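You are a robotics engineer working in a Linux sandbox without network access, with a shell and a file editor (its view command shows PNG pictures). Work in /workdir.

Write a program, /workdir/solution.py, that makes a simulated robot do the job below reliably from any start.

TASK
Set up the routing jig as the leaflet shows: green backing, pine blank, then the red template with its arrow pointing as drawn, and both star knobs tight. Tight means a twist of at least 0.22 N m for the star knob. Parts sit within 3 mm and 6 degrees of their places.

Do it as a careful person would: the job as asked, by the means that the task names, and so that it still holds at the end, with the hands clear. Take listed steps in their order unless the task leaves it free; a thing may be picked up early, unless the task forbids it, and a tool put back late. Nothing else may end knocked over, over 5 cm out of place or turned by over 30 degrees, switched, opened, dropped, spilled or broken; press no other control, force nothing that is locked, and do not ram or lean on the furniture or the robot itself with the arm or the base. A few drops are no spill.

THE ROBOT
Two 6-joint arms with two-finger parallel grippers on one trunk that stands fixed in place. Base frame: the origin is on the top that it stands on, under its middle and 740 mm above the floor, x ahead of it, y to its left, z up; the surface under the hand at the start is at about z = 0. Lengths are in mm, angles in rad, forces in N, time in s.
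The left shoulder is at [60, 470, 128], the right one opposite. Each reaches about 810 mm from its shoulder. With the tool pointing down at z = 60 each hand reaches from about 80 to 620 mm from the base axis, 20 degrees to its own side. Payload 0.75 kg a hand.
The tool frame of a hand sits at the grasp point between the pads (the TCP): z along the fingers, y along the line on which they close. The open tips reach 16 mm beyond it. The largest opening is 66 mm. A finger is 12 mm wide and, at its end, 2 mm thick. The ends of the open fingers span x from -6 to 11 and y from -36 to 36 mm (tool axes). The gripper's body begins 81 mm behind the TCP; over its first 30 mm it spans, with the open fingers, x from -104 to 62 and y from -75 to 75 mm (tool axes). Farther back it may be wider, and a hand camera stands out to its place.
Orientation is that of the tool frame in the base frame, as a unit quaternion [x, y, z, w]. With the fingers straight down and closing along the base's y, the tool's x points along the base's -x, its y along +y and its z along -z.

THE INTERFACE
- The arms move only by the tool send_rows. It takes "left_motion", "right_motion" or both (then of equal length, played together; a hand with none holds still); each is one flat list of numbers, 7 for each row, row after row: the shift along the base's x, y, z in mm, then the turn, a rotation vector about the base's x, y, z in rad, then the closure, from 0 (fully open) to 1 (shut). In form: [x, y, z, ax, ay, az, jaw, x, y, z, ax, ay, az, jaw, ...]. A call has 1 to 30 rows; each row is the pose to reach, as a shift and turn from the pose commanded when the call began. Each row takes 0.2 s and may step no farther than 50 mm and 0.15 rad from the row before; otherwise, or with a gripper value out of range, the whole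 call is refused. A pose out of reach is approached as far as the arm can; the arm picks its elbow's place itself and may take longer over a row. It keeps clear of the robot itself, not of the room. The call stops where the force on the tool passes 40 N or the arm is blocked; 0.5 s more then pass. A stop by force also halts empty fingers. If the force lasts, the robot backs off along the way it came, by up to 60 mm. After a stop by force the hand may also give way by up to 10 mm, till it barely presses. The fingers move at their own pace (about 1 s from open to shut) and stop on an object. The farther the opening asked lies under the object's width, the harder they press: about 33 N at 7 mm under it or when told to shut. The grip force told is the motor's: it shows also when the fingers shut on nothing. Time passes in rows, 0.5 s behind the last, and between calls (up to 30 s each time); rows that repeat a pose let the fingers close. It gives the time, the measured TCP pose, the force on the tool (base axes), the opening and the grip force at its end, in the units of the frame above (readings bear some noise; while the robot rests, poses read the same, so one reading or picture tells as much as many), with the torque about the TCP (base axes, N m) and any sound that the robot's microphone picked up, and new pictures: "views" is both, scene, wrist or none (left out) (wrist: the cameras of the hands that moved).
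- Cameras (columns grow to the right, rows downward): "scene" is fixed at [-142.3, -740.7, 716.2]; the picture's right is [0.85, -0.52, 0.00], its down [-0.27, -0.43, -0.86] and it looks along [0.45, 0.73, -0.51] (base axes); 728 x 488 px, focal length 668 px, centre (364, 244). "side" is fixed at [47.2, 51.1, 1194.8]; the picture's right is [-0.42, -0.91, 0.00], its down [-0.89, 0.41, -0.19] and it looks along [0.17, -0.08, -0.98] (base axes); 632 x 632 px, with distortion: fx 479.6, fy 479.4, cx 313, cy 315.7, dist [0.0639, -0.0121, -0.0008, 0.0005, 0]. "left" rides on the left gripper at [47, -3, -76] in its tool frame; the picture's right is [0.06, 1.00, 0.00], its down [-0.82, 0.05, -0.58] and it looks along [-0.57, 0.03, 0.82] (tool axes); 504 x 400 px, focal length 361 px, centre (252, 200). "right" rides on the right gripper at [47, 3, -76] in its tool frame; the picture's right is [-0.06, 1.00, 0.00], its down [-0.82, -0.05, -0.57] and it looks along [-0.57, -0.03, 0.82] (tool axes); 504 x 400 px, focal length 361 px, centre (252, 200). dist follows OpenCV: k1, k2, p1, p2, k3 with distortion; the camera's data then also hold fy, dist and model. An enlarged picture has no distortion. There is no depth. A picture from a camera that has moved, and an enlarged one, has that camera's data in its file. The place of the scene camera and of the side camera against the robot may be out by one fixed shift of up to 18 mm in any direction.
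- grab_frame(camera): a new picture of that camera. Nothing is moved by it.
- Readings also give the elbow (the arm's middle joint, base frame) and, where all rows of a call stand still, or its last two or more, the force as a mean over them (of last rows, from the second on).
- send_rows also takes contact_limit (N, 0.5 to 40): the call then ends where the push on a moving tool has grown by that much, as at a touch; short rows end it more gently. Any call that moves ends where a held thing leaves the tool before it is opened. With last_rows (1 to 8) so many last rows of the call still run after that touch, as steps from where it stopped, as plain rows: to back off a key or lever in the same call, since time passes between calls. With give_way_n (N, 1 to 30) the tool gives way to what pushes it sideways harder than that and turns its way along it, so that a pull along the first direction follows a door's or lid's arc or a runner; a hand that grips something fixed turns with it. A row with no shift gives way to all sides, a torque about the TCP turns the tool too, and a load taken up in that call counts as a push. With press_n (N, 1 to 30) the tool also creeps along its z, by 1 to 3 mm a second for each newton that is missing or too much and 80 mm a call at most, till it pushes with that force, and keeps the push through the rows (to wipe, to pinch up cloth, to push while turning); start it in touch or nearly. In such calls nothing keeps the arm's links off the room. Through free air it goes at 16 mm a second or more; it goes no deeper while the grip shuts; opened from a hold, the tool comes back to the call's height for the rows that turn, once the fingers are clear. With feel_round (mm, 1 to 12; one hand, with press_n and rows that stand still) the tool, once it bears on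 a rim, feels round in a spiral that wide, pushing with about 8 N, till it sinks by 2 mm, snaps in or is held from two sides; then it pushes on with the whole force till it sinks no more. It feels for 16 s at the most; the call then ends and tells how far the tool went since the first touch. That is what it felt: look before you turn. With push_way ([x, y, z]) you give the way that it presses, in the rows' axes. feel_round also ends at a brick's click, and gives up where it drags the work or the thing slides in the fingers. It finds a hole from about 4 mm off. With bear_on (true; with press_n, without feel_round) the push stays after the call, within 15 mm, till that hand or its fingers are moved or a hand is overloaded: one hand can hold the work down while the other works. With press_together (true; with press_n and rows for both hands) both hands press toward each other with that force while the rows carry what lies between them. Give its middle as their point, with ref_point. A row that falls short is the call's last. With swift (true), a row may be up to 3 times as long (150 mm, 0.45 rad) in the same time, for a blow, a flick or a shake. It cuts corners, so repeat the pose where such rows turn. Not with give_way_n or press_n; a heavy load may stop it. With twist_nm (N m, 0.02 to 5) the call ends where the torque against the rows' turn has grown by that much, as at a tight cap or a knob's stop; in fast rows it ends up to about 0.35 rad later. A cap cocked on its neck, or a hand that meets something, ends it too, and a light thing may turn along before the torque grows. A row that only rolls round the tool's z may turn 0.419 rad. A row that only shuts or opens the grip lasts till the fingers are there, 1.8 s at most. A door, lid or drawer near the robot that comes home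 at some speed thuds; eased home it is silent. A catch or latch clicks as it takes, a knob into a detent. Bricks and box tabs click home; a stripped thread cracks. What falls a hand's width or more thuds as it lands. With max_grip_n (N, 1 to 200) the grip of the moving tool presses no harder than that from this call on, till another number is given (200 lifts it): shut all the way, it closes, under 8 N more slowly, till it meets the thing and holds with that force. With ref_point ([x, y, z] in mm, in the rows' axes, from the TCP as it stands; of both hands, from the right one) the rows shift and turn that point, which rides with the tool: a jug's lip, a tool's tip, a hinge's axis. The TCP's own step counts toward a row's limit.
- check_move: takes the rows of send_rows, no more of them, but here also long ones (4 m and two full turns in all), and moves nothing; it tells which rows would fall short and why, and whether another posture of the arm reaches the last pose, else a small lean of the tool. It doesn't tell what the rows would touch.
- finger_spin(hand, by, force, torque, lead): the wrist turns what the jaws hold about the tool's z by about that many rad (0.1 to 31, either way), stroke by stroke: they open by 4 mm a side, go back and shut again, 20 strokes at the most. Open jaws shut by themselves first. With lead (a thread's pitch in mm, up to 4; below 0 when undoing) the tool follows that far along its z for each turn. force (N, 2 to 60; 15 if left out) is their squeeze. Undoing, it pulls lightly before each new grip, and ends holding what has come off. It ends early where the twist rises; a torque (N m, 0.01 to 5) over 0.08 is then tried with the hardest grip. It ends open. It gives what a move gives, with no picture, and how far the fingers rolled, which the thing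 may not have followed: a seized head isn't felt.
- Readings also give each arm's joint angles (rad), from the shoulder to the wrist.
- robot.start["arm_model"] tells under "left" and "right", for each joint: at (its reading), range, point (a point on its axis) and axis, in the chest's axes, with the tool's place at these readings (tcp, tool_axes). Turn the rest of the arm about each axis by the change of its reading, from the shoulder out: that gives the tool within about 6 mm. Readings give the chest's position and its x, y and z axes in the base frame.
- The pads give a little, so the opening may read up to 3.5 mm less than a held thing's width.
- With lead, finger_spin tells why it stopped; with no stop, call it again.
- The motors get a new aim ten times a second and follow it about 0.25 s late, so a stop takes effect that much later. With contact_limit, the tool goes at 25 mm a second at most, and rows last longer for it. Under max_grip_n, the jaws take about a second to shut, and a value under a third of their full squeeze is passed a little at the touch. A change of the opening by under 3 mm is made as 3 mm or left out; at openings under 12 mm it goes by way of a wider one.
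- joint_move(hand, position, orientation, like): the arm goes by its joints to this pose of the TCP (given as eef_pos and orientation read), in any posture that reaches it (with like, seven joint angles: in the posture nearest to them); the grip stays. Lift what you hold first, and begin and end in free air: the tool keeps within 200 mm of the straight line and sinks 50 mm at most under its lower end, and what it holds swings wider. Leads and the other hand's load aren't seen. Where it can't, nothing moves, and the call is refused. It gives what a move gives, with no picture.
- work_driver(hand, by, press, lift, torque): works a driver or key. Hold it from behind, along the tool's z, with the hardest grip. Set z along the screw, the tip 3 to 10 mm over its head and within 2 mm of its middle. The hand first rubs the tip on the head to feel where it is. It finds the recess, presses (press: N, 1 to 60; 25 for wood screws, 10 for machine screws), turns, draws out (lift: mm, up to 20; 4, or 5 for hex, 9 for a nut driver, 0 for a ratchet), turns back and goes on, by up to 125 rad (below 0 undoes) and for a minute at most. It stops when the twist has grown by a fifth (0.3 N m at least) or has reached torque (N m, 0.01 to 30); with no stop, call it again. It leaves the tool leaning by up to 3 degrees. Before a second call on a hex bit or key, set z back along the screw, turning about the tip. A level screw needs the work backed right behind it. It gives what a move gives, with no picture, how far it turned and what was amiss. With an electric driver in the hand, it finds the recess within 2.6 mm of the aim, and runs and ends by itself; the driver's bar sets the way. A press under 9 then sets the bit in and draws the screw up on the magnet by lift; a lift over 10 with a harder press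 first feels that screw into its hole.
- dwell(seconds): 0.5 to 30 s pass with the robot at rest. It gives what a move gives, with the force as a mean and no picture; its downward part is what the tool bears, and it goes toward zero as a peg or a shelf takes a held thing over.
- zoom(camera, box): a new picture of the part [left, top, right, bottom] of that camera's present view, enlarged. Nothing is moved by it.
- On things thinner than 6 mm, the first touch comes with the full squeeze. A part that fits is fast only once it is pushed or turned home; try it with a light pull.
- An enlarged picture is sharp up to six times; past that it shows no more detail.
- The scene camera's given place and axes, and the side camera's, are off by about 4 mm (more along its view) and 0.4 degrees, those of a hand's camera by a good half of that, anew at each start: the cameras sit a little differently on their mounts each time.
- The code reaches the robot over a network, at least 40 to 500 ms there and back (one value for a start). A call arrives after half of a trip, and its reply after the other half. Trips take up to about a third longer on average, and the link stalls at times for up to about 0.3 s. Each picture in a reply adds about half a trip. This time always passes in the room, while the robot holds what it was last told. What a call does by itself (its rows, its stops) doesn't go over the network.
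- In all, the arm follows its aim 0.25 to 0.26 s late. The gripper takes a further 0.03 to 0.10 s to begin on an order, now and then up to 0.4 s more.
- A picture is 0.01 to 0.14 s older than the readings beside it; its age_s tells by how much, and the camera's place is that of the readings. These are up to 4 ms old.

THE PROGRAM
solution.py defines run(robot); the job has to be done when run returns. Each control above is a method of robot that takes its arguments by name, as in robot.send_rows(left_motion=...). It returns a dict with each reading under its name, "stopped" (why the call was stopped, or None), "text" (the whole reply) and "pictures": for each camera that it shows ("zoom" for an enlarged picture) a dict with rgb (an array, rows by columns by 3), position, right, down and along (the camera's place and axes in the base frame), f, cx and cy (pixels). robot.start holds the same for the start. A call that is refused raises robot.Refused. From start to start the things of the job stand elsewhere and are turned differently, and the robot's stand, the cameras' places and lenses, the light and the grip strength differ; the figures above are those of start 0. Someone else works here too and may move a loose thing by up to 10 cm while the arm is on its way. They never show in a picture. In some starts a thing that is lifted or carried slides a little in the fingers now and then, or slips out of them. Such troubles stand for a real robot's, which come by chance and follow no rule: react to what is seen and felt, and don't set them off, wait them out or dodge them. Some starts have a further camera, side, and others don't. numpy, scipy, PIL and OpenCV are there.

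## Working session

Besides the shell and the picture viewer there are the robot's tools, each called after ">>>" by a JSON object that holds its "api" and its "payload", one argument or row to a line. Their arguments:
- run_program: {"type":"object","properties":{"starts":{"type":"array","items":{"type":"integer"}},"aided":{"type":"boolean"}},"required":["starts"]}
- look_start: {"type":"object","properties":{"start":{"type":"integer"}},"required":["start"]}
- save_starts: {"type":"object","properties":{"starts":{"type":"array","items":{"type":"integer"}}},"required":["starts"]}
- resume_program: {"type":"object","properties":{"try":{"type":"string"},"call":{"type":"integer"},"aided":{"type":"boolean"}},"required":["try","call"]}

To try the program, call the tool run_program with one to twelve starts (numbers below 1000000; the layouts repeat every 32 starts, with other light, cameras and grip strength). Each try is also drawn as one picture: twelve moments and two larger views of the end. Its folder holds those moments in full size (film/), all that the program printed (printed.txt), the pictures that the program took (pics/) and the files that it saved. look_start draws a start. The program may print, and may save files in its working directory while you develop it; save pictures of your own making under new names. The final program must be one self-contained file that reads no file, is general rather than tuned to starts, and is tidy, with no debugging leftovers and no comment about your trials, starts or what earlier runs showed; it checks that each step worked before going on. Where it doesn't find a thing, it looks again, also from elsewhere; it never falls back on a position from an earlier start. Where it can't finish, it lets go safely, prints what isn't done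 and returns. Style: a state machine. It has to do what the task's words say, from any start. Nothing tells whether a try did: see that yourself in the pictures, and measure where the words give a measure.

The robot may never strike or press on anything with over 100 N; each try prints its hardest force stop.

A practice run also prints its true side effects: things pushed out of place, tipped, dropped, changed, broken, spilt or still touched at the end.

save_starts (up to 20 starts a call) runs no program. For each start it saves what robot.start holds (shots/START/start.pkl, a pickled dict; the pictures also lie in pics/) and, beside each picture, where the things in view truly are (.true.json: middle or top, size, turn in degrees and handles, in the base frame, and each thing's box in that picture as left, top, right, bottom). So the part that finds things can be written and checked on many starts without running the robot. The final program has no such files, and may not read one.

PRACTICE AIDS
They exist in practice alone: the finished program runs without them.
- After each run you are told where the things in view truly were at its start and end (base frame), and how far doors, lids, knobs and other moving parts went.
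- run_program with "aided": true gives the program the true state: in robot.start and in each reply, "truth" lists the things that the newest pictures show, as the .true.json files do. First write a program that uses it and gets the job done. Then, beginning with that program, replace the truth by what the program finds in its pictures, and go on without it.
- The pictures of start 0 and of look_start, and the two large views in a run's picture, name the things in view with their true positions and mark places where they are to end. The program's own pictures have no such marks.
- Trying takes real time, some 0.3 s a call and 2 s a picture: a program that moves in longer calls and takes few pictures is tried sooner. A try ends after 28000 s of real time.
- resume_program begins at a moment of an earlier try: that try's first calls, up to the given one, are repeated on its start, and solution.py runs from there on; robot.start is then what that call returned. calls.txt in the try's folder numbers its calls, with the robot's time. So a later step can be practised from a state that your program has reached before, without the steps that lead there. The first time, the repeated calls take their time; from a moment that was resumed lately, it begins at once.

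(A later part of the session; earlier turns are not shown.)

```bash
                                                   (0, 15, -15, 30, -30)):
            # The camera has to see the thing's end.
            ahead = (kind.size[0] / 2 - along * math.cos(yaw))
            sees_end = ahead < {30: 55, 15: 76, 0: 112}.get(pitch, 200)
            grasps.append(Grasp(abs(along) / 20 + abs(pitch) / 12, (along, 0, -depth + abs(pitch) / 18),
                                tool_axes(yaw, rad(pitch)), kind.size[1],
                                sees_end and abs(along) < 40 and abs(pitch) < 20))
    return sorted(grasps, key=lambda grasp: grasp.cost)


class Bench:
    """All that is known to stand on the bench."""

    def __init__(self, calibration):
        self.calibration, self.things = calibration, []

    def solids(self, *without, fixed_only=False):
        base = self.calibration.base
        placed = [(np.eye(4), BENCH_TOP + POST), (base, BASE.solids + SURROUNDINGS)]
        placed += [(pose(arm.chain.shoulder * [1, 1, 0]), ARM_FOOT) for arm in self.calibration.arms]
        return Solids(placed + [(thing.pose, thing.kind.solids) for thing in self.things
                                if thing not in without and not (fixed_only and thing.loose)])


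def clearances(arm, q, opening, solids, load=None):
    """The room left round the fingers, the rest of the arm, and a load given as points in the tool's frame."""
    true = q + arm.offset
    elbow, wrist, tool = arm.chain.links(true)
    fingers = FINGER[:, :3] + [0, opening / 2, 0]
    riding = [fingers, fingers * [1, -1, 1], HAND[:, :3]] + ([] if load is None else [load])
    upper = rot_z(arm.chain.sign * true[0]) @ rot_y(true[1])
    links = np.vstack([np.linspace(elbow, wrist, 7),
                       arm.chain.shoulder + np.array([[-22, 42, 305], [-22, -42, 305]]) @ upper.T])
    away = solids.distance(np.vstack([links, apply(tool, np.vstack(riding))]))
    on_links, on_fingers, on_hand, on_load = np.split(away, np.cumsum([len(links), 2 * len(FINGER), len(HAND)]))
    return ((on_fingers - np.tile(FINGER[:, 3], 2)).min(),
            min((on_hand - HAND[:, 3]).min(), on_links[:7].min() - 50, on_links[7:].min() - 6),
            on_load.min(initial=1e3))


def strain(arm, tool, openings, solids, lift):
    """A cost for working at this pose, after coming down by lift (a shift); infinite if there is no room."""
    q, above = arm.joints_for(tool), arm.joints_for(shifted(tool, lift))
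    if q is None or above is None or abs(q[5] - above[5]) > 1 or abs(q[5]) > 2.85:
        return math.inf
    fingers, rest = 1e3, 1e3
    for joints, opening in [(q, opening) for opening in openings] + [(above, FULL_OPENING)]:
        room = clearances(arm, joints, opening, solids)
        fingers, rest = min(fingers, room[0]), min(rest, room[1])
        if min(fingers, rest) < 0:
            return math.inf
    return (max(0, 1 - fingers / 5) ** 2 + 2 * max(0, 1 - rest / 20) ** 2 + 0.1 * abs(q[5])
            + 2 * max(0, 0.55 - (q[2] - arm.chain.crank)))


class Plan:
    """An arm takes a thing with a grasp and brings it to a target: its place in the jig, or a resting spot."""

    def __init__(self, cost, arm, thing, seen_as, grasp, target, installs):
        self.cost, self.arm, self.thing, self.seen_as = cost, arm, thing, seen_as
        self.grasp, self.target, self.installs = grasp, target, installs


APPROACH = 50.0     # how far over a thing the hand stops to look


class Planner:
    """Plans for one thing, with all else standing where it is."""

    def __init__(self, bench, thing, step):
        self.bench, self.thing, self.kind, self.step = bench, thing, thing.kind, step
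        self.solids, self.grasps = bench.solids(thing), grasps_of(thing.kind)
        self.left, self.right = bench.calibration.arms
        self.known = {}

    def best_of(self, arm, grasp, place, any_spin=False, lift=APPROACH):
        """The cheapest of a pose's likenesses for this grasp: (cost, pose)."""
        key = (arm, grasp, place.tobytes(), any_spin)
        if key not in self.known:
            options = [(math.inf, place)]
            for like in alike(self.kind, place, any_spin):
                tool = like @ grasp.tool
                if tool[2, 2] < -0.55 and abs(tool[2, 1]) < 0.2:
                    way = UP if lift != APPROACH else -tool[:3, 2]
                    options.append((strain(arm, tool, (grasp.opening, grasp.width), self.solids, way * lift), like))
            self.known[key] = min(options, key=lambda option: option[0])
        return self.known[key]

    def move(self, arm, start, target, installs=False):
        """The best plan that takes the thing from one pose to another with one grasp, or None."""
        best = None
        for grasp in self.grasps:
            if best and grasp.cost >= best.cost - 0.3:
                break
            if grasp.installs or not installs:
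                taking, seen_as = self.best_of(arm, grasp, start)
                if taking < math.inf:
                    release = raised(target, self.step.release) if installs else target
                    leaving, left_as = self.best_of(arm, grasp, release, True, self.step.hover if installs else 40)
                    cost = grasp.cost + taking + leaving
                    if cost < (best.cost if best else math.inf):
                        best = Plan(cost, arm, self.thing, seen_as, grasp, target @ inverse(release) @ left_as, installs)
        return best

    def install(self, start):
        return self.move(self.left, start, self.bench.calibration.base @ self.step.goal, True)

    def spots(self, arm, turn, count):
        """Roomy poses on the bench, in the given turn, that this arm and the left one reach."""
        grid = np.stack(np.meshgrid(np.arange(130, 460, 20.0), np.arange(-110, 520, 20.0)), -1).reshape(-1, 2)
        away = np.array([np.linalg.norm(grid - one.chain.shoulder[:2], axis=1) for one in (arm, self.left)])
        keep = (away.max(0) < 575) & (away.min(0) > 240)
        grid, away = grid[keep], away.max(0)[keep]
        sides = Solids([(np.eye(4), POST)]) if not len(grid) else self.solids.above_bench()
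        room = sides.distance(np.c_[grid, np.full(len(grid), 6.0)])
        detour = np.linalg.norm(grid - self.thing.pose[:2, 3], axis=1)
        worth = np.minimum(room, 70) - 0.25 * np.maximum(away - 530, 0) - 0.03 * detour
        options = []
        for i in np.argsort(-worth)[:40]:
            for yaw in np.radians(np.arange(0, 180, 30))[:1 if self.kind.round and turn[2, 2] > 0.9 else 6]:
                place = pose(rotation=rot_z(yaw) @ turn)
                points = apply(place, self.kind.points)
                place[:3, 3] = [*(grid[i] - apply(place, self.kind.middle)[:2]), -points[:, 2].min()]
                gap = sides.distance(points + place[:3, 3]).min()
                if gap > 12:
                    options.append((worth[i] + min(gap, 40), place))
        return [place for _, place in sorted(options, key=lambda option: -option[0])[:count]]

    def by_way_of(self, start, turn, onward, count=12):
        """A plan to a resting spot from which the function onward finds a plan."""
        for arm in (self.left, self.right):
            if any(self.best_of(arm, grasp, start)[0] < math.inf for grasp in self.grasps):
                for spot in self.spots(arm, turn, count):
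                    plan = self.move(arm, start, spot)
                    if plan and onward(spot):
                        plan.cost += 6
                        return plan
        return None

    def stand_up(self, start):
        return self.by_way_of(start, np.eye(3), self.install)

    def plan(self):
        start = self.thing.pose
        flat = rot_z(-math.atan2(start[1, 1], start[0, 1])) @ start[:3, :3]
        return (self.install(start) or self.stand_up(start)
                or self.by_way_of(start, np.round(flat), self.stand_up))


def route(arm, goal, solids, opening, load=None):
    """The stops of a clear way through the air to a pose of the tool."""
    end = arm.joints_for(goal, 0.0)

    def room(q):
        return min(clearances(arm, q, opening, solids, load))

    def over(q, height, drawn_in):
        tool = arm.chain.forward(q + arm.offset)
        out = (tool[:3, 3] - arm.chain.shoulder) * [1, 1, 0]
        way = unit(out) * np.sign(380 - np.linalg.norm(out))
        for shift in range(drawn_in, 200, 20):
            stop = arm.joints_for(shifted(tool, way * shift + UP * max(height - tool[2, 3], 0)))
            if stop is not None and room(stop) > 5:
                return stop
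        return q

    def least_room(stops):
        path = [q for a, b in zip([arm.q] + stops, stops) for q in arm.swing(a, b, 25.0)]
        ease = np.minimum(np.arange(1, len(path) + 1), np.arange(len(path))[::-1])
        return min(room(q) - min(22, min(ends) + 6 * steps) for q, steps in zip(path, ease))

    ends = (room(arm.q) - 1, room(end) - 1)
    best = (least_room([end]), [end])
    for height, drawn_in in itertools.product((130, 170, 220, 280), (0, 60, 120)):
        if best[0] >= 0:
            break
        first, last = over(arm.q, height, drawn_in), over(end, height, drawn_in)
        for stops in ([first, end], [last, end], [first, last, end]):
            margin = least_room(stops)
            if best[0] < 0 and margin > best[0] + 0.5:
                best = (margin, stops)
    return best[1]


def viewpoint(arm, point, distance, solids, heading=None):
    """A pose of the tool from which its camera sees a point between the fingertips, from about this far."""
    options = []
    for yaw, pitch, nearer in itertools.product(np.radians(np.arange(0, 360, 20)), (0, 12, 25), (1, 0.8, 0.65)):
        axes = tool_axes(yaw, rad(pitch))
        ray = axes @ arm.mount[:3, :3] @ unit([0, -0.2, 1])
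        tool = pose(point - ray * distance * nearer - axes @ arm.mount[:3, 3], axes)
        q = arm.joints_for(tool)
        if q is not None:
            turn = abs(q[5] - arm.q[5]) if heading is None else 3 * abs(wrap(yaw - heading))
            options.append((0.4 * turn + 4 * (1 - nearer) - pitch / 50, q, tool))
    for _, q, tool in sorted(options, key=lambda option: option[0]):
        if min(clearances(arm, q, FULL_OPENING, solids)) > 15 and not solids.hide((tool @ arm.mount)[:3, 3], point + UP * 25):
            return tool
    return None
EOF
python3 - <<'EOF'
p='/workdir/src/40_things.py'; s=open(p).read()
s=s.replace('''    def hide(self''','''    def above_bench(self):
        """The same without the first solid, which is the bench itself."""
        rest = copy.copy(self)
        rest.backs, rest.halves, rest.round = self.backs[1:], self.halves[1:], self.round[1:]
        return rest

    def hide(self''')
open(p,'w').write(s)
p='/workdir/src/10_geom.py'; s=open(p).read()
s=s.replace("import math\n","import copy\nimport enum\nimport itertools\nimport math\n").replace("from scipy import ndimage\nfrom scipy.optimize import least_squares\n","")
open(p,'w').write(s)
p='/workdir/src/60_plan.py'; s=open(p).read()
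s=s.replace("sides = Solids([(np.eye(4), POST)]) if not len(grid) else self.solids.above_bench()","sides = self.solids.above_bench()")
open(p,'w').write(s)
EOF
cat > src/70_job.py <<'EOF'

# ----------------------------------------------------------------------------
# The job, as a state machine.
# ----------------------------------------------------------------------------

class Step:
    """One part's place on the base, and three heights over it: where the part hangs clear,
    where it enters its close fit, and where the fingers let it go."""

    def __init__(self, name, kind, goal, hover, entry, release):
        self.name, self.kind, self.goal = name, kind, goal
        self.hover, self.entry, self.release = hover, entry, release
        self.thing = None


PEG_DEPTH = 12.0


def leaflet_steps():
    """The leaflet's steps in their order. The template's arrow points right when the fence is at the back."""
    right = rot_z(-math.pi / 2)
    sides = ("left", "right")
    return ([Step("fence", FENCE, pose([38.4, 0, 24], right), 26, 11, 0.5)]
            + [Step(side + " peg", PEG, pose([*hole, 40 - PEG_DEPTH]), 27, PEG_DEPTH, 0.5)
               for side, hole in zip(sides, PEG_HOLES)]
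            + [Step("backing", BACKING, pose([-0.4, 0, 12], right), 66, 28, 21.5),
               Step("blank", BLANK, pose([-0.4, 0, 31], right), 54, 16, 4),
               Step("template", TEMPLATE, pose([0, 0, 39], right), 38, 26, 1.5)]
            + [Step(side + " collar", COLLAR, pose([*stud, 49]), 30, 18, 1) for side, stud in zip(sides, STUDS)]
            + [Step(side + " knob", KNOB, pose([*stud, 73]), 20, 8, 7) for side, stud in zip(sides, STUDS)])


# Poses for the first look round: the TCP, then yaw, pitch and roll in degrees.
SURVEY = {
    "left": [((260, 300, 300), -20, 0, 0), ((380, 470, 300), 150, 25, 0), ((330, 260, 230), 80, 5, 0),
             ((300, 330, 220), -100, 0, 0), ((400, 330, 290), -170, 20, 0), ((190, 190, 310), -170, 20, 0),
             ((260, 110, 290), -100, 5, 0)],
    "right": [((400, -130, 280), -110, 25, 0), ((230, -20, 230), 10, 0, 20), ((230, -130, 270), 60, 0, 0),
              ((300, -30, 220), 115, -10, 0), ((380, -70, 240), 170, 10, 0)]}
PARKED = {"left": pose([300, 450, 290], tool_axes(0)), "right": pose([290, -370, 310], tool_axes(0))}
COUNTS = {TEMPLATE: 1, BACKING: 1, BLANK: 1, FENCE: 1, PEG: 2, COLLAR: 2, KNOB: 2}

State = enum.Enum("State", "SURVEY CHOOSE SEARCH APPROACH GRASP CARRY INSERT TIGHTEN SET_DOWN CHECK "
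                           "RECOVER INSPECT FINISH END")


class Job:
    def __init__(self, robot):
        self.robot = robot
        self.arms = self.left, self.right = Arm(robot, "left"), Arm(robot, "right")
        self.steps = leaflet_steps()
        self.calibration = self.bench = self.step = self.plan = None
        self.held = None        # the pose of the held thing in the tool's frame
        self.parked = set()
        self.troubles = 0
        self.searches = 0

    def run(self):
        state = State.SURVEY
        while state is not State.END:
            note("STATE", state.name, self.step and self.step.name, "t", self.left.reply["time"], self.right.reply["time"])
            try:
                state = getattr(self, state.name.lower())()
            except Stopped as stop:
                print("A move was stopped:", stop)
                state = State.RECOVER
            if self.troubles > 12 and state is not State.END:
                state = State.FINISH

    # --- Moving and looking

    def go(self, arm, tool, opening=None):
        """Bring a hand to a pose through the air, with the other arm out of the way."""
        for other in self.arms:
            if other is not arm and other not in self.parked:
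                self.park(other)
        self.parked.discard(arm)
        self.fly(arm, tool, opening)

    def fly(self, arm, tool, opening=None):
        load = None if self.held is None else apply(self.held, self.step.kind.points)
        solids = self.bench.solids(*([] if load is None else [self.plan.thing]))
        stops = route(arm, tool, solids, max(arm.width, opening or 0), load)
        note("route", len(stops))
        arm.travel(stops, opening)

    def park(self, arm):
        self.fly(arm, PARKED[arm.side], FULL_OPENING)
        self.parked.add(arm)

    def look(self, arm, tag=""):
        self.robot.tag = tag
        return View(arm, arm.picture(), arm.q, arm.width)

    def look_at(self, arm, point, distance, heading=None):
        tool = viewpoint(arm, point, distance, self.bench.solids(), heading)
        if tool is None:
            return []
        self.go(arm, tool, FULL_OPENING)
        return [self.look(arm, "at")]

    def tour(self, arm):
        """Take pictures from all of an arm's survey poses."""
        shots = []
        for place, *angles in SURVEY[arm.side]:
            tool = pose(place, tool_axes(*np.radians(angles)))
            if arm.joints_for(tool, 0.0) is None:
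                continue
            if self.bench:
                self.go(arm, tool, FULL_OPENING)
            else:
                arm.travel([arm.joints_for(tool, 0.0)], FULL_OPENING)
            self.robot.tag = "view"
            shots.append((arm.picture(), arm.q))
        return shots

    def take_stock(self, kind, views, floors):
        """Add the loose things of a kind that the views show, in place of those thought to be there."""
        solids = self.bench.solids(fixed_only=True)
        wanted = COUNTS[kind] - sum(thing.kind is kind and not thing.loose for thing in self.bench.things)
        found = [Thing(kind, level(kind, fit.pose)) for fit in detect(kind, views, solids, floors)[:wanted]]
        for old in [thing for thing in self.bench.things if thing.kind is kind and thing.loose]:
            self.bench.things.remove(old)
            if len(found) < wanted and all(np.linalg.norm((old.pose - new.pose)[:3, 3]) > 15 for new in found):
                found.append(old)
        self.bench.things += found
        note("stock", kind.name, [np.round(apply(t.pose, kind.middle), 1) for t in found])

    def add_fixture(self, kind, place):
        self.bench.things.append(Thing(kind, place))
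        self.bench.things[-1].loose = False

    def jig_hulls(self):
        """What stands on the base and may hide its edges."""
        hulls = [apply(self.calibration.base, hull) for hull in BASE.hulls[1:]]
        return hulls + [apply(step.thing.pose, step.kind.hulls[0]) for step in self.steps if step.thing]

    def measure_held(self, view, slide=2.5):
        """Find how the thing sits in the fingers, which fix its middle plane."""
        kind = self.step.kind
        carry = carried(inverse(self.held) @ pose(PAD))
        spin = 6 if kind is KNOB else 0.7
        spread = carry @ spread_of(slide, 0.5, slide, 1.0, slide * 1.5, spin) @ carry.T
        fit = Fit(kind, view.tool @ self.held, spread, [view], tries=60)
        note("held", np.round(six_of(inverse(view.tool) @ fit.pose @ inverse(self.held)) * [1, 1, 1, 57.3, 57.3, 57.3], 2),
             "s%.2f n%.2f" % (fit.support, fit.seen), "w", view.arm.width)
        keep(view, kind, fit.pose)
        if fit.support > 0.5:
            self.held = inverse(view.tool) @ fit.pose
        return fit.support > 0.5

    def holding(self):
        return self.plan.grasp.width - 5 < self.plan.arm.width < self.plan.grasp.width + 3

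    def tool_for(self, target):
        """The tool's pose that brings the held thing to a target; a round thing may have any spin."""
        if self.step.kind.round:
            spin = (target @ self.plan.grasp.tool)[:3, :3] @ self.held[:3, :3]
            axis = np.cross(spin[:, 2], target[:3, 2])
            target = pose(target[:3, 3], rot_of(unit(axis) * math.asin(min(np.linalg.norm(axis), 1))) @ spin)
        return target @ inverse(self.held)

    def align(self, arm, tool, points, within, drops):
        """Come down to a pose in steps, correcting at each, till the points lie close enough sideways."""
        for drop in drops:
            arm.line(raised(tool, drop), 12)
            note("align", drop, np.round(six_of(arm.tool @ inverse(pose(tool[:3, 3], tool[:3, :3])))[3:] * 57.3, 2),
                 np.round(arm.tool[:3, 3] - tool[:3, 3], 2), round(arm.miss(tool, points), 2), np.round(arm.force))
            if arm.miss(tool, points) < within and drop < 3:
                break

    # --- The states

    def survey(self):
        """Raise both hands, look round, calibrate on the base, and find all parts."""
        for arm in (self.right, self.left):
            tool, shoulder = arm.tool, arm.chain.shoulder
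            out = (tool[:3, 3] - shoulder) * [1, 1, 0]
            up = pose(shoulder * [1, 1, 0] + out * min(1, 400 / np.linalg.norm(out)) + UP * 300, tool[:3, :3])
            stops = [up, PARKED["right"]] if arm is self.right else [up]
            arm.travel([arm.joints_for(stop, 0.0) for stop in stops], FULL_OPENING)
            arm.learn_play()
        self.parked.add(self.right)
        views = learn_camera(self.left, self.tour(self.left))
        self.calibration = Calibration(self.arms, rough_base(views)[1])
        self.calibration.learn(views)
        self.bench = Bench(self.calibration)
        leaflet = find_leaflet(self.calibration.base, views)
        self.add_fixture(LEAFLET, leaflet.pose)
        more = learn_camera(self.right, self.tour(self.right))
        self.calibration.learn(more)
        views += more
        self.bench.things[0].pose = find_leaflet(self.calibration.base, views).pose
        for fit in detect(HOLDER, views, self.bench.solids(), [0])[:1]:
            self.add_fixture(HOLDER, level(HOLDER, fit.pose))
        for kind in COUNTS:
            self.take_stock(kind, views, [12 if kind is TEMPLATE else 0])
        for thing in list(self.bench.things):
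            if thing.kind is TEMPLATE:
                self.add_fixture(REST, raised(thing.pose, -TEMPLATE.height))
        note("calib", np.round(self.calibration.base[:2, 3], 1), len(self.calibration.sightings), self.left.play, self.right.play)
        return State.CHOOSE

    def choose(self):
        """Plan the first step that is still to do."""
        self.step = next((step for step in self.steps if not step.thing), None)
        if self.step is None:
            return State.INSPECT
        plans = [Planner(self.bench, thing, self.step).plan() for thing in self.bench.things
                 if thing.kind is self.step.kind and thing.loose]
        if not any(plans):
            return State.SEARCH
        self.plan = min(filter(None, plans), key=lambda plan: plan.cost)
        self.plan.thing.pose = self.plan.seen_as
        note("plan", self.plan.arm.side, round(self.plan.cost, 2), self.plan.installs, np.round(self.plan.seen_as[:3, 3]),
             np.round(self.plan.grasp.tool[:3, 3], 1), np.round(self.plan.target[:3, 3]))
        return State.APPROACH

    def search(self):
        """Look for the step's part: first round where it was last, then all over the bench."""
        self.troubles += 1
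        kind, plan = self.step.kind, self.plan
        if plan and plan.thing.kind is kind and plan.thing not in self.bench.things and plan.thing.loose:
            count = len(self.bench.things)
            self.plan = None
            self.take_stock(kind, self.look_at(plan.arm, plan.thing.pose[:3, 3] * [1, 1, 0], 330), [0, 19])
            if len(self.bench.things) > count:
                return State.CHOOSE
        views = [View(arm, picture, q, FULL_OPENING) for arm in self.arms for picture, q in self.tour(arm)]
        for other in COUNTS:
            self.take_stock(other, views, [0, 12, 19] if other in (kind, TEMPLATE) else [0])
        return State.CHOOSE

    def sight_part(self, spread):
        """Measure the planned part from where the hand is; forget it if it is not there."""
        plan, kind = self.plan, self.step.kind
        view = self.look(plan.arm, "near")
        fit = Fit(kind, plan.thing.pose, spread, [view], tries=40)
        note("near", np.round(six_of(inverse(plan.thing.pose) @ fit.pose) * [1, 1, 1, 57.3, 57.3, 57.3], 2), "s%.2f n%.2f" % (fit.support, fit.seen))
        keep(view, kind, fit.pose)
        if fit.support < 0.55:
            self.bench.things.remove(plan.thing)
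            return False
        plan.thing.pose = fit.pose if not kind.round else level(kind, fit.pose)
        return True

    def approach(self):
        """Hover over the part and measure it from near by."""
        plan = self.plan
        self.go(plan.arm, plan.thing.pose @ plan.grasp.tool @ pose(-UP * APPROACH), FULL_OPENING)
        tilt = 0.7 if lean_of(plan.thing.pose) < 0.01 else 2.5
        if not self.sight_part(spread_of(2, 2, 0.8, tilt, tilt, 8 if self.step.kind is KNOB else 2)):
            return State.SEARCH
        return State.GRASP

    def grasp(self):
        """Lower the fingers round the part, shut them and lift it."""
        plan, arm = self.plan, self.plan.arm
        tool = plan.thing.pose @ plan.grasp.tool
        depth = max(16 - apply(inverse(tool) @ plan.thing.pose, self.step.kind.hulls[0])[:, 2].min(), 0)
        ready = tool @ pose(-UP * min(depth + 5, 25))
        arm.line(ready, 12, opening=plan.grasp.opening)
        if arm.miss(ready, [PAD]) > 0.8:
            arm.line(ready @ pose(UP * 2))
        arm.line(tool, 8)
        if np.linalg.norm(apply(arm.tool, PAD) - apply(tool, PAD)) > 0.9:
            arm.line(tool)
        note("at grasp", np.round(six_of(inverse(tool) @ arm.tool) * [1, 1, 1, 57.3, 57.3, 57.3], 2), np.round(arm.force))
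        arm.grip(0)
        note("shut", arm.width, np.round(six_of(inverse(tool) @ arm.tool) * [1, 1, 1, 57.3, 57.3, 57.3], 2))
        if not self.holding():
            self.troubles += 1
            arm.grip(plan.grasp.opening)
            arm.line(tool @ pose(-UP * APPROACH))
            return State.APPROACH
        self.held = inverse(plan.grasp.tool)
        self.held[:3, 3] += (inverse(arm.tool) @ plan.thing.pose - self.held)[:3, 3] * [1, 0, 1]
        arm.line(raised(arm.tool, 16), 6, rest=0, relax=False)
        arm.line(raised(tool, 40))
        self.measure_held(self.look(arm, "lifted"), 1.5)
        return State.CARRY

    def carry(self):
        plan = self.plan
        self.go(plan.arm, self.tool_for(raised(plan.target, self.step.hover if plan.installs else 25)))
        if not self.holding():
            return State.RECOVER
        return State.INSERT if plan.installs else State.SET_DOWN

    def let_go(self, height):
        arm = self.plan.arm
        self.plan.thing.pose, self.held = arm.tool @ self.held, None
        arm.grip(self.plan.grasp.opening)
        arm.line(arm.tool @ pose(-UP * height), 12)

    def set_down(self):
        """Stand the part on a free spot, to take it again with another grasp or the other hand."""
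        plan, arm = self.plan, self.plan.arm
        self.measure_held(self.look(arm, "hover"))
        tool = self.tool_for(plan.target)
        arm.line(raised(tool, 4), 12)
        arm.line(raised(tool, -1.5), 3)
        note("set", np.round(arm.tool[:3, 3] - tool[:3, 3], 2), np.round(arm.force))
        self.let_go(APPROACH)
        plan.thing.pose = level(self.step.kind, plan.thing.pose)
        return State.CHOOSE

    def insert(self):
        """Line the part up with its place, by one picture of both, and lower it in."""
        plan, arm, step, kind = self.plan, self.left, self.step, self.step.kind
        in_base = inverse(self.calibration.base) @ plan.target
        for attempt in range(3):
            view = self.look(arm, "hover")
            self.measure_held(view)
            hulls = self.jig_hulls() + [apply(view.tool @ self.held, hull) for hull in kind.hulls]
            fit = Fit(BASE, self.calibration.base, spread_of(0.7, 0.7, 0.5, 0.1, 0.1, 0.2), [view], hulls)
            note("base", np.round(six_of(inverse(self.calibration.base) @ fit.pose) * [1, 1, 1, 57.3, 57.3, 57.3], 2), "s%.2f n%.2f" % (fit.support, fit.seen))
            keep(view, BASE, fit.pose)
            target = (fit.pose if fit.support > 0.6 else self.calibration.base) @ in_base
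            tool = self.tool_for(target)
            ends = apply(self.held, [[x * kind.size[0] * (not kind.round), 0, -kind.height] for x in (-0.4, 0.4)])
            if step.hover - step.entry > 25:
                self.align(arm, raised(tool, step.hover - 6), ends, 0.8, (2, 0))
            self.align(arm, raised(tool, step.entry + 2), ends, 0.4, (3, 1.5, 0.5, 0))
            depth = max(step.entry - 6, step.release)
            for height in sorted({depth, step.release}, reverse=True):
                arm.line(raised(tool, height), 3)
                short = arm.tool[2, 3] - tool[2, 3] - height
                note("down", height, np.round(arm.tool[:3, 3] - raised(tool, height)[:3, 3], 2), np.round(arm.force))
                if short > 2:
                    break
            else:
                self.measure_held(self.look(arm, "down"))
                note("reached", np.round(six_of(inverse(target) @ arm.tool @ self.held) * [1, 1, 1, 57.3, 57.3, 57.3], 2))
                if kind is KNOB:
                    return State.TIGHTEN
                self.let_go(step.hover - step.release + 15)
                return State.CHECK
            arm.line(raised(tool, step.hover))
        self.troubles += 20
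        return State.FINISH

    def tighten(self):
        arm = self.left
        arm.line(raised(arm.tool, -3), 2)
        for _ in range(4):
            reply = self.robot.finger_spin(hand="left", by=31, force=20, torque=0.35, lead=1.0)
            arm.read(reply)
            note("spin", reply["text"], arm.tool[:3, 3] - self.plan.target[:3, 3])
            self.look(arm, "spun")
            if "twist" in reply["text"].split("\n")[0]:
                break
        arm.opening, arm.wind = self.plan.grasp.opening, np.zeros(6)
        self.let_go(40)
        return State.CHECK

    def check(self):
        """See that the part lies in its place."""
        plan, step = self.plan, self.step
        self.left.grip(FULL_OPENING)
        view = self.look(self.left, "placed")
        fit = Fit(step.kind, plan.target, spread_of(1.5, 1.5, 3, 2, 2, 20 if step.kind is KNOB else 1), [view], tries=60)
        note("placed", np.round(six_of(inverse(plan.target) @ fit.pose) * [1, 1, 1, 57.3, 57.3, 57.3], 2), "s%.2f n%.2f" % (fit.support, fit.seen))
        keep(view, step.kind, fit.pose)
        plan.thing.pose, plan.thing.loose, step.thing = plan.target, False, plan.thing
        return State.CHOOSE

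    def recover(self):
        self.troubles += 20
        return State.FINISH

    def inspect(self):
        self.look_at(self.left, apply(self.calibration.base, [0, 0, 30]), 300)
        return State.FINISH

    def finish(self):
        undone = [step.name for step in self.steps if not step.thing]
        print("Not done: " + ", ".join(undone) if undone else "The jig is set up.")
        return State.END


def run(robot):
    Job(robot).run()
EOF
cat > dev/devrun.py <<'EOF'
_out=open('out.txt','w'); _kept=[]
np.set_printoptions(precision=2,suppress=True,linewidth=170)
def note(*a): print(*a,file=_out,flush=True)
def keep(view,kind,T): _kept.append((len(_R.log)-1,kind.name,inverse(view.pose)@T))
def run(robot):
    global _R
    _R=Rec(robot)
    try: Job(_R).run()
    finally: _R.save(); _pk.dump(_kept,open('kept.pkl','wb'))
EOF
python3 dev/build.py dev/logger.py dev/devrun.py
cd dev; cat > plantest.py <<'EOF'
from lib import *; import core; from core import *
import sys,time
N={'aluminum fence':FENCE,'fiberboard backing':BACKING,'pine blank':BLANK,'arrow template':TEMPLATE,'stop peg':PEG,'spacer collar':COLLAR,'star knob':KNOB}
BASES=json.load(open('bases.json'))
def world(s):
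    r=Fake(); r.start=load(s); arms=[Arm(r,'left'),Arm(r,'right')]; b=BASES[str(s)]
    C=Calibration(arms,np.array(b[:2],float)); B=Bench(C); T=truth(s)
    def fix(k,p): t=Thing(k,p); t.loose=False; B.things.append(t)
    L=[t for t in T if t['name']=='routing jig leaflet']; H=[t for t in T if t['name']=='peg holder']
    fix(LEAFLET,pose([L[0]['centre'][0]-94 if L else b[0]+155,L[0]['centre'][1] if L else b[1],4.5],rot_y(rad(-60.7)))@pose([148.5,0,0]))
    fix(HOLDER,pose([*H[0]['centre'][:2],20],rot_z(rad(H[0]['yaw']+90))) if H else pose([b[0]+10,b[1]-205,20]))
    for t in T:
        if t['name'] in N:
            k=N[t['name']]; R=rot_z(rad(t['yaw']))
            if t['tilt']>20: R=R@rot_x(rad(t['tilt']))
            B.things.append(Thing(k,pose(np.array(t['centre'])-R@k.middle,R)))
            if k is TEMPLATE: fix(REST,raised(B.things[-1].pose,-8))
    return B,arms
if __name__=='__main__':
  for s in (map(int,sys.argv[1:]) if sys.argv[1:] else range(32)):
    B,arms=world(s); o=[]; t0=time.time()
    for st in leaflet_steps():
        w=st.kind.name[:3]+':'
        for k in range(5):
            P=[Planner(B,t,st).plan() for t in B.things if t.kind is st.kind and t.loose]
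            if not any(P):
                w+='FAIL'; t=[t for t in B.things if t.kind is st.kind and t.loose][0]; w+=str(np.round(t.pose[:2,3])); t.pose=B.calibration.base@st.goal; t.loose=False; break
            p=min(filter(None,P),key=lambda p:p.cost); p.thing.pose=p.target; w+=p.arm.side[0].upper()
            if p.installs: p.thing.loose=False; w+='%.1f'%p.cost; break
        o.append(w)
    print(s,' '.join(o),'%.0fs'%(time.time()-t0),flush=True)
EOF
cat > bases.py <<'EOF'
from lib import *; from core import *
out={}
for s in range(32):
    p=load(s)['pictures']['side']; best=[]
    X=np.dstack([BENCH,np.full(BENCH.shape[:2],18.)]); t=tints(sample(p['rgb'].astype(np.float32),proj(p,X))); t-=np.median(t[100:400,60:200].reshape(-1,3),0)
    T=truth(s); sh=np.zeros(2)
    w=pale_wood(t).astype(np.float32); sc=cv2.filter2D(w,-1,stencil(140,250,0,10))
    c=[(sc[int((y+300)/2)-8:int((y+300)/2)+9,int((x+60)/2)-8:int((x+60)/2)+9].max(),x,y) for x in(288,338,388) for y in(195,245,295)]
    out[s]=max(c)[1:]; S=[t['centre'][:2] for t in T if t['name']=='pane stand']
    if S: out[s]=(S[0][0]-20,S[0][1]+425)
print(out); json.dump(out,open('bases.json','w'))
EOF
python3 bases.py; timeout 550 python3 plantest.py
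```

```text
{0: (388, 245), 1: (338.0, 195.0), 2: (338.0, 195.0), 3: (288, 295), 4: (388.0, 195.0), 5: (338.0, 195.0), 6: (338, 245), 7: (338.0, 195.0), 8: (388, 245), 9: (388.0, 195.0), 10: (388, 295), 11: (388, 245), 12: (338, 195), 13: (338.0, 195.0), 14: (338.0, 195.0), 15: (388.0, 245.0), 16: (388.0, 245.0), 17: (388.0, 195.0), 18: (338, 195), 19: (338.0, 195.0), 20: (338.0, 195.0), 21: (338.0, 195.0), 22: (338.0, 195.0), 23: (338, 195), 24: (388.0, 195.0), 25: (338.0, 195.0), 26: (388, 195), 27: (338, 195), 28: (338, 195), 29: (388, 245), 30: (338, 195), 31: (338, 195)}
0 fen:L0.2 peg:L0.1 peg:L0.0 bac:L1.1 bla:L2.0 tem:L1.1 col:L1.0 col:L1.0 kno:L0.0 kno:L0.0 3s
1 fen:L0.3 peg:L0.1 peg:L0.1 bac:L1.0 bla:RL0.9 tem:L1.1 col:L1.0 col:L1.1 kno:L0.1 kno:LL0.0 3s
2 fen:L0.2 peg:L0.1 peg:L1.3 bac:L0.8 bla:RL0.9 tem:L1.1 col:L1.0 col:L2.7 kno:L0.1 kno:L0.3 3s
3 fen:L0.2 peg:L0.1 peg:L0.3 bac:L1.0 bla:L0.9 tem:L1.1 col:L1.0 col:L1.0 kno:L0.0 kno:L0.3 3s
4 fen:L1.5 peg:L0.1 peg:L0.0 bac:L0.9 bla:RL0.9 tem:L1.1 col:L1.0 col:L1.0 kno:L0.0 kno:L0.1 3s
5 fen:L0.1 peg:L0.2 peg:L1.3 bac:LL1.8 bla:LL0.9 tem:L1.1 col:L1.0 col:L1.2 kno:L0.0 kno:LL0.0 3s
6 fen:L0.2 peg:L0.1 peg:L0.7 bac:L0.9 bla:L1.1 tem:L1.1 col:L1.0 col:L1.0 kno:L0.1 kno:LL0.0 3s
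7 fen:L0.2 peg:L0.1 peg:FAIL[464. 267.] bac:L0.9 bla:RL0.9 tem:L1.1 col:L1.0 col:L1.7 kno:L0.0 kno:L0.2 3s
8 fen:L0.2 peg:L0.1 peg:L0.4 bac:L2.7 bla:LL0.8 tem:L1.1 col:L1.1 col:L1.1 kno:L0.0 kno:L0.4 3s
9 fen:L0.8 peg:L0.1 peg:LL0.0 bac:L0.9 bla:RL0.9 tem:L1.1 col:L1.0 col:L1.0 kno:L0.1 kno:L0.2 3s
10 fen:L1.0 peg:L0.1 peg:L0.0 bac:L0.8 bla:RL0.9 tem:L1.1 col:L1.0 col:L1.0 kno:L0.0 kno:L0.0 3s
11 fen:L0.2 peg:L0.1 peg:L0.0 bac:L1.6 bla:RL0.8 tem:L1.1 col:L1.0 col:L1.9 kno:L0.0 kno:L0.0 3s
12 fen:L2.2 peg:L0.1 peg:L0.0 bac:L1.4 bla:LL0.8 tem:L1.1 col:L1.0 col:L1.9 kno:L0.2 kno:L1.0 4s
13 fen:RL0.1 peg:L0.1 peg:L1.2 bac:L1.0 bla:LL0.8 tem:L1.1 col:L1.0 col:L1.0 kno:L0.0 kno:L0.0 3s
14 fen:FAIL[209. -29.] peg:L0.8 peg:FAIL[ 254. -122.] bac:FAIL[442. 242.] bla:RL0.9 tem:L1.1 col:L1.0 col:L1.9 kno:L0.0 kno:L0.4 3s
15 fen:L0.4 peg:L0.1 peg:L0.1 bac:L0.8 bla:LL0.8 tem:L1.1 col:L1.0 col:L2.8 kno:L0.0 kno:L0.0 3s
16 fen:L1.2 peg:L0.1 peg:L1.3 bac:L1.1 bla:L2.4 tem:L1.1 col:L1.0 col:L2.8 kno:L0.0 kno:L0.1 3s
17 fen:L2.6 peg:L0.1 peg:L0.2 bac:L0.8 bla:RL0.9 tem:L1.1 col:L1.0 col:L1.0 kno:L0.1 kno:L0.2 3s
18 fen:L0.2 peg:L0.1 peg:L0.0 bac:L1.1 bla:L3.5 tem:L1.1 col:L1.0 col:L1.8 kno:L0.0 kno:LL0.0 3s
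19 fen:L0.2 peg:L0.1 peg:L1.2 bac:LL1.8 bla:RL0.8 tem:L1.1 col:L1.2 col:L1.5 kno:L0.0 kno:L0.4 4s
20 fen:L1.4 peg:L0.1 peg:L0.0 bac:L0.8 bla:RL0.8 tem:L1.1 col:L1.1 col:L1.8 kno:L0.0 kno:L0.2 5s
21 fen:L0.2 peg:L0.1 peg:L1.8 bac:L1.2 bla:RL0.8 tem:L1.1 col:L1.1 col:L1.8 kno:L0.0 kno:L0.5 5s
22 fen:L0.1 peg:L0.1 peg:L0.1 bac:L0.9 bla:RL0.9 tem:L1.1 col:L1.0 col:L1.0 kno:L0.0 kno:L0.0 3s
23 fen:L0.2 peg:L0.1 peg:L0.0 bac:L0.9 bla:RL0.9 tem:L1.1 col:L1.0 col:L1.0 kno:L0.1 kno:L0.8 3s
24 fen:L0.1 peg:L0.3 peg:L0.7 bac:L4.1 bla:RL0.8 tem:L1.1 col:L1.0 col:L1.1 kno:L0.0 kno:L0.0 3s
25 fen:RL0.2 peg:L0.1 peg:L0.0 bac:L1.0 bla:RL0.8 tem:L1.1 col:L1.1 col:L1.8 kno:L0.0 kno:L0.1 4s
26 fen:L0.2 peg:L0.1 peg:L0.0 bac:L1.0 bla:RL0.9 tem:L1.1 col:L1.0 col:L1.0 kno:LL0.0 kno:LL0.2 3s
27 fen:L0.1 peg:L0.4 peg:L0.5 bac:L0.9 bla:LL0.8 tem:L1.1 col:L1.1 col:L1.1 kno:L0.0 kno:L0.0 3s
28 fen:L0.4 peg:L0.1 peg:L0.5 bac:L1.1 bla:RL0.8 tem:L1.1 col:L1.1 col:L1.2 kno:L0.1 kno:LL0.0 3s
29 fen:L1.1 peg:L0.1 peg:L0.0 bac:L1.1 bla:L0.9 tem:L1.1 col:L1.0 col:L1.1 kno:L0.0 kno:L0.0 3s
30 fen:L0.2 peg:L0.1 peg:L0.2 bac:L1.0 bla:RL0.8 tem:L1.1 col:L1.0 col:L1.1 kno:L0.2 kno:LL0.0 3s
31 fen:L0.2 peg:L0.1 peg:L0.2 bac:FAIL[382. 537.] bla:LL0.8 tem:L1.1 col:L1.0 col:L2.3 kno:L0.0 kno:L0.1 4s
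```

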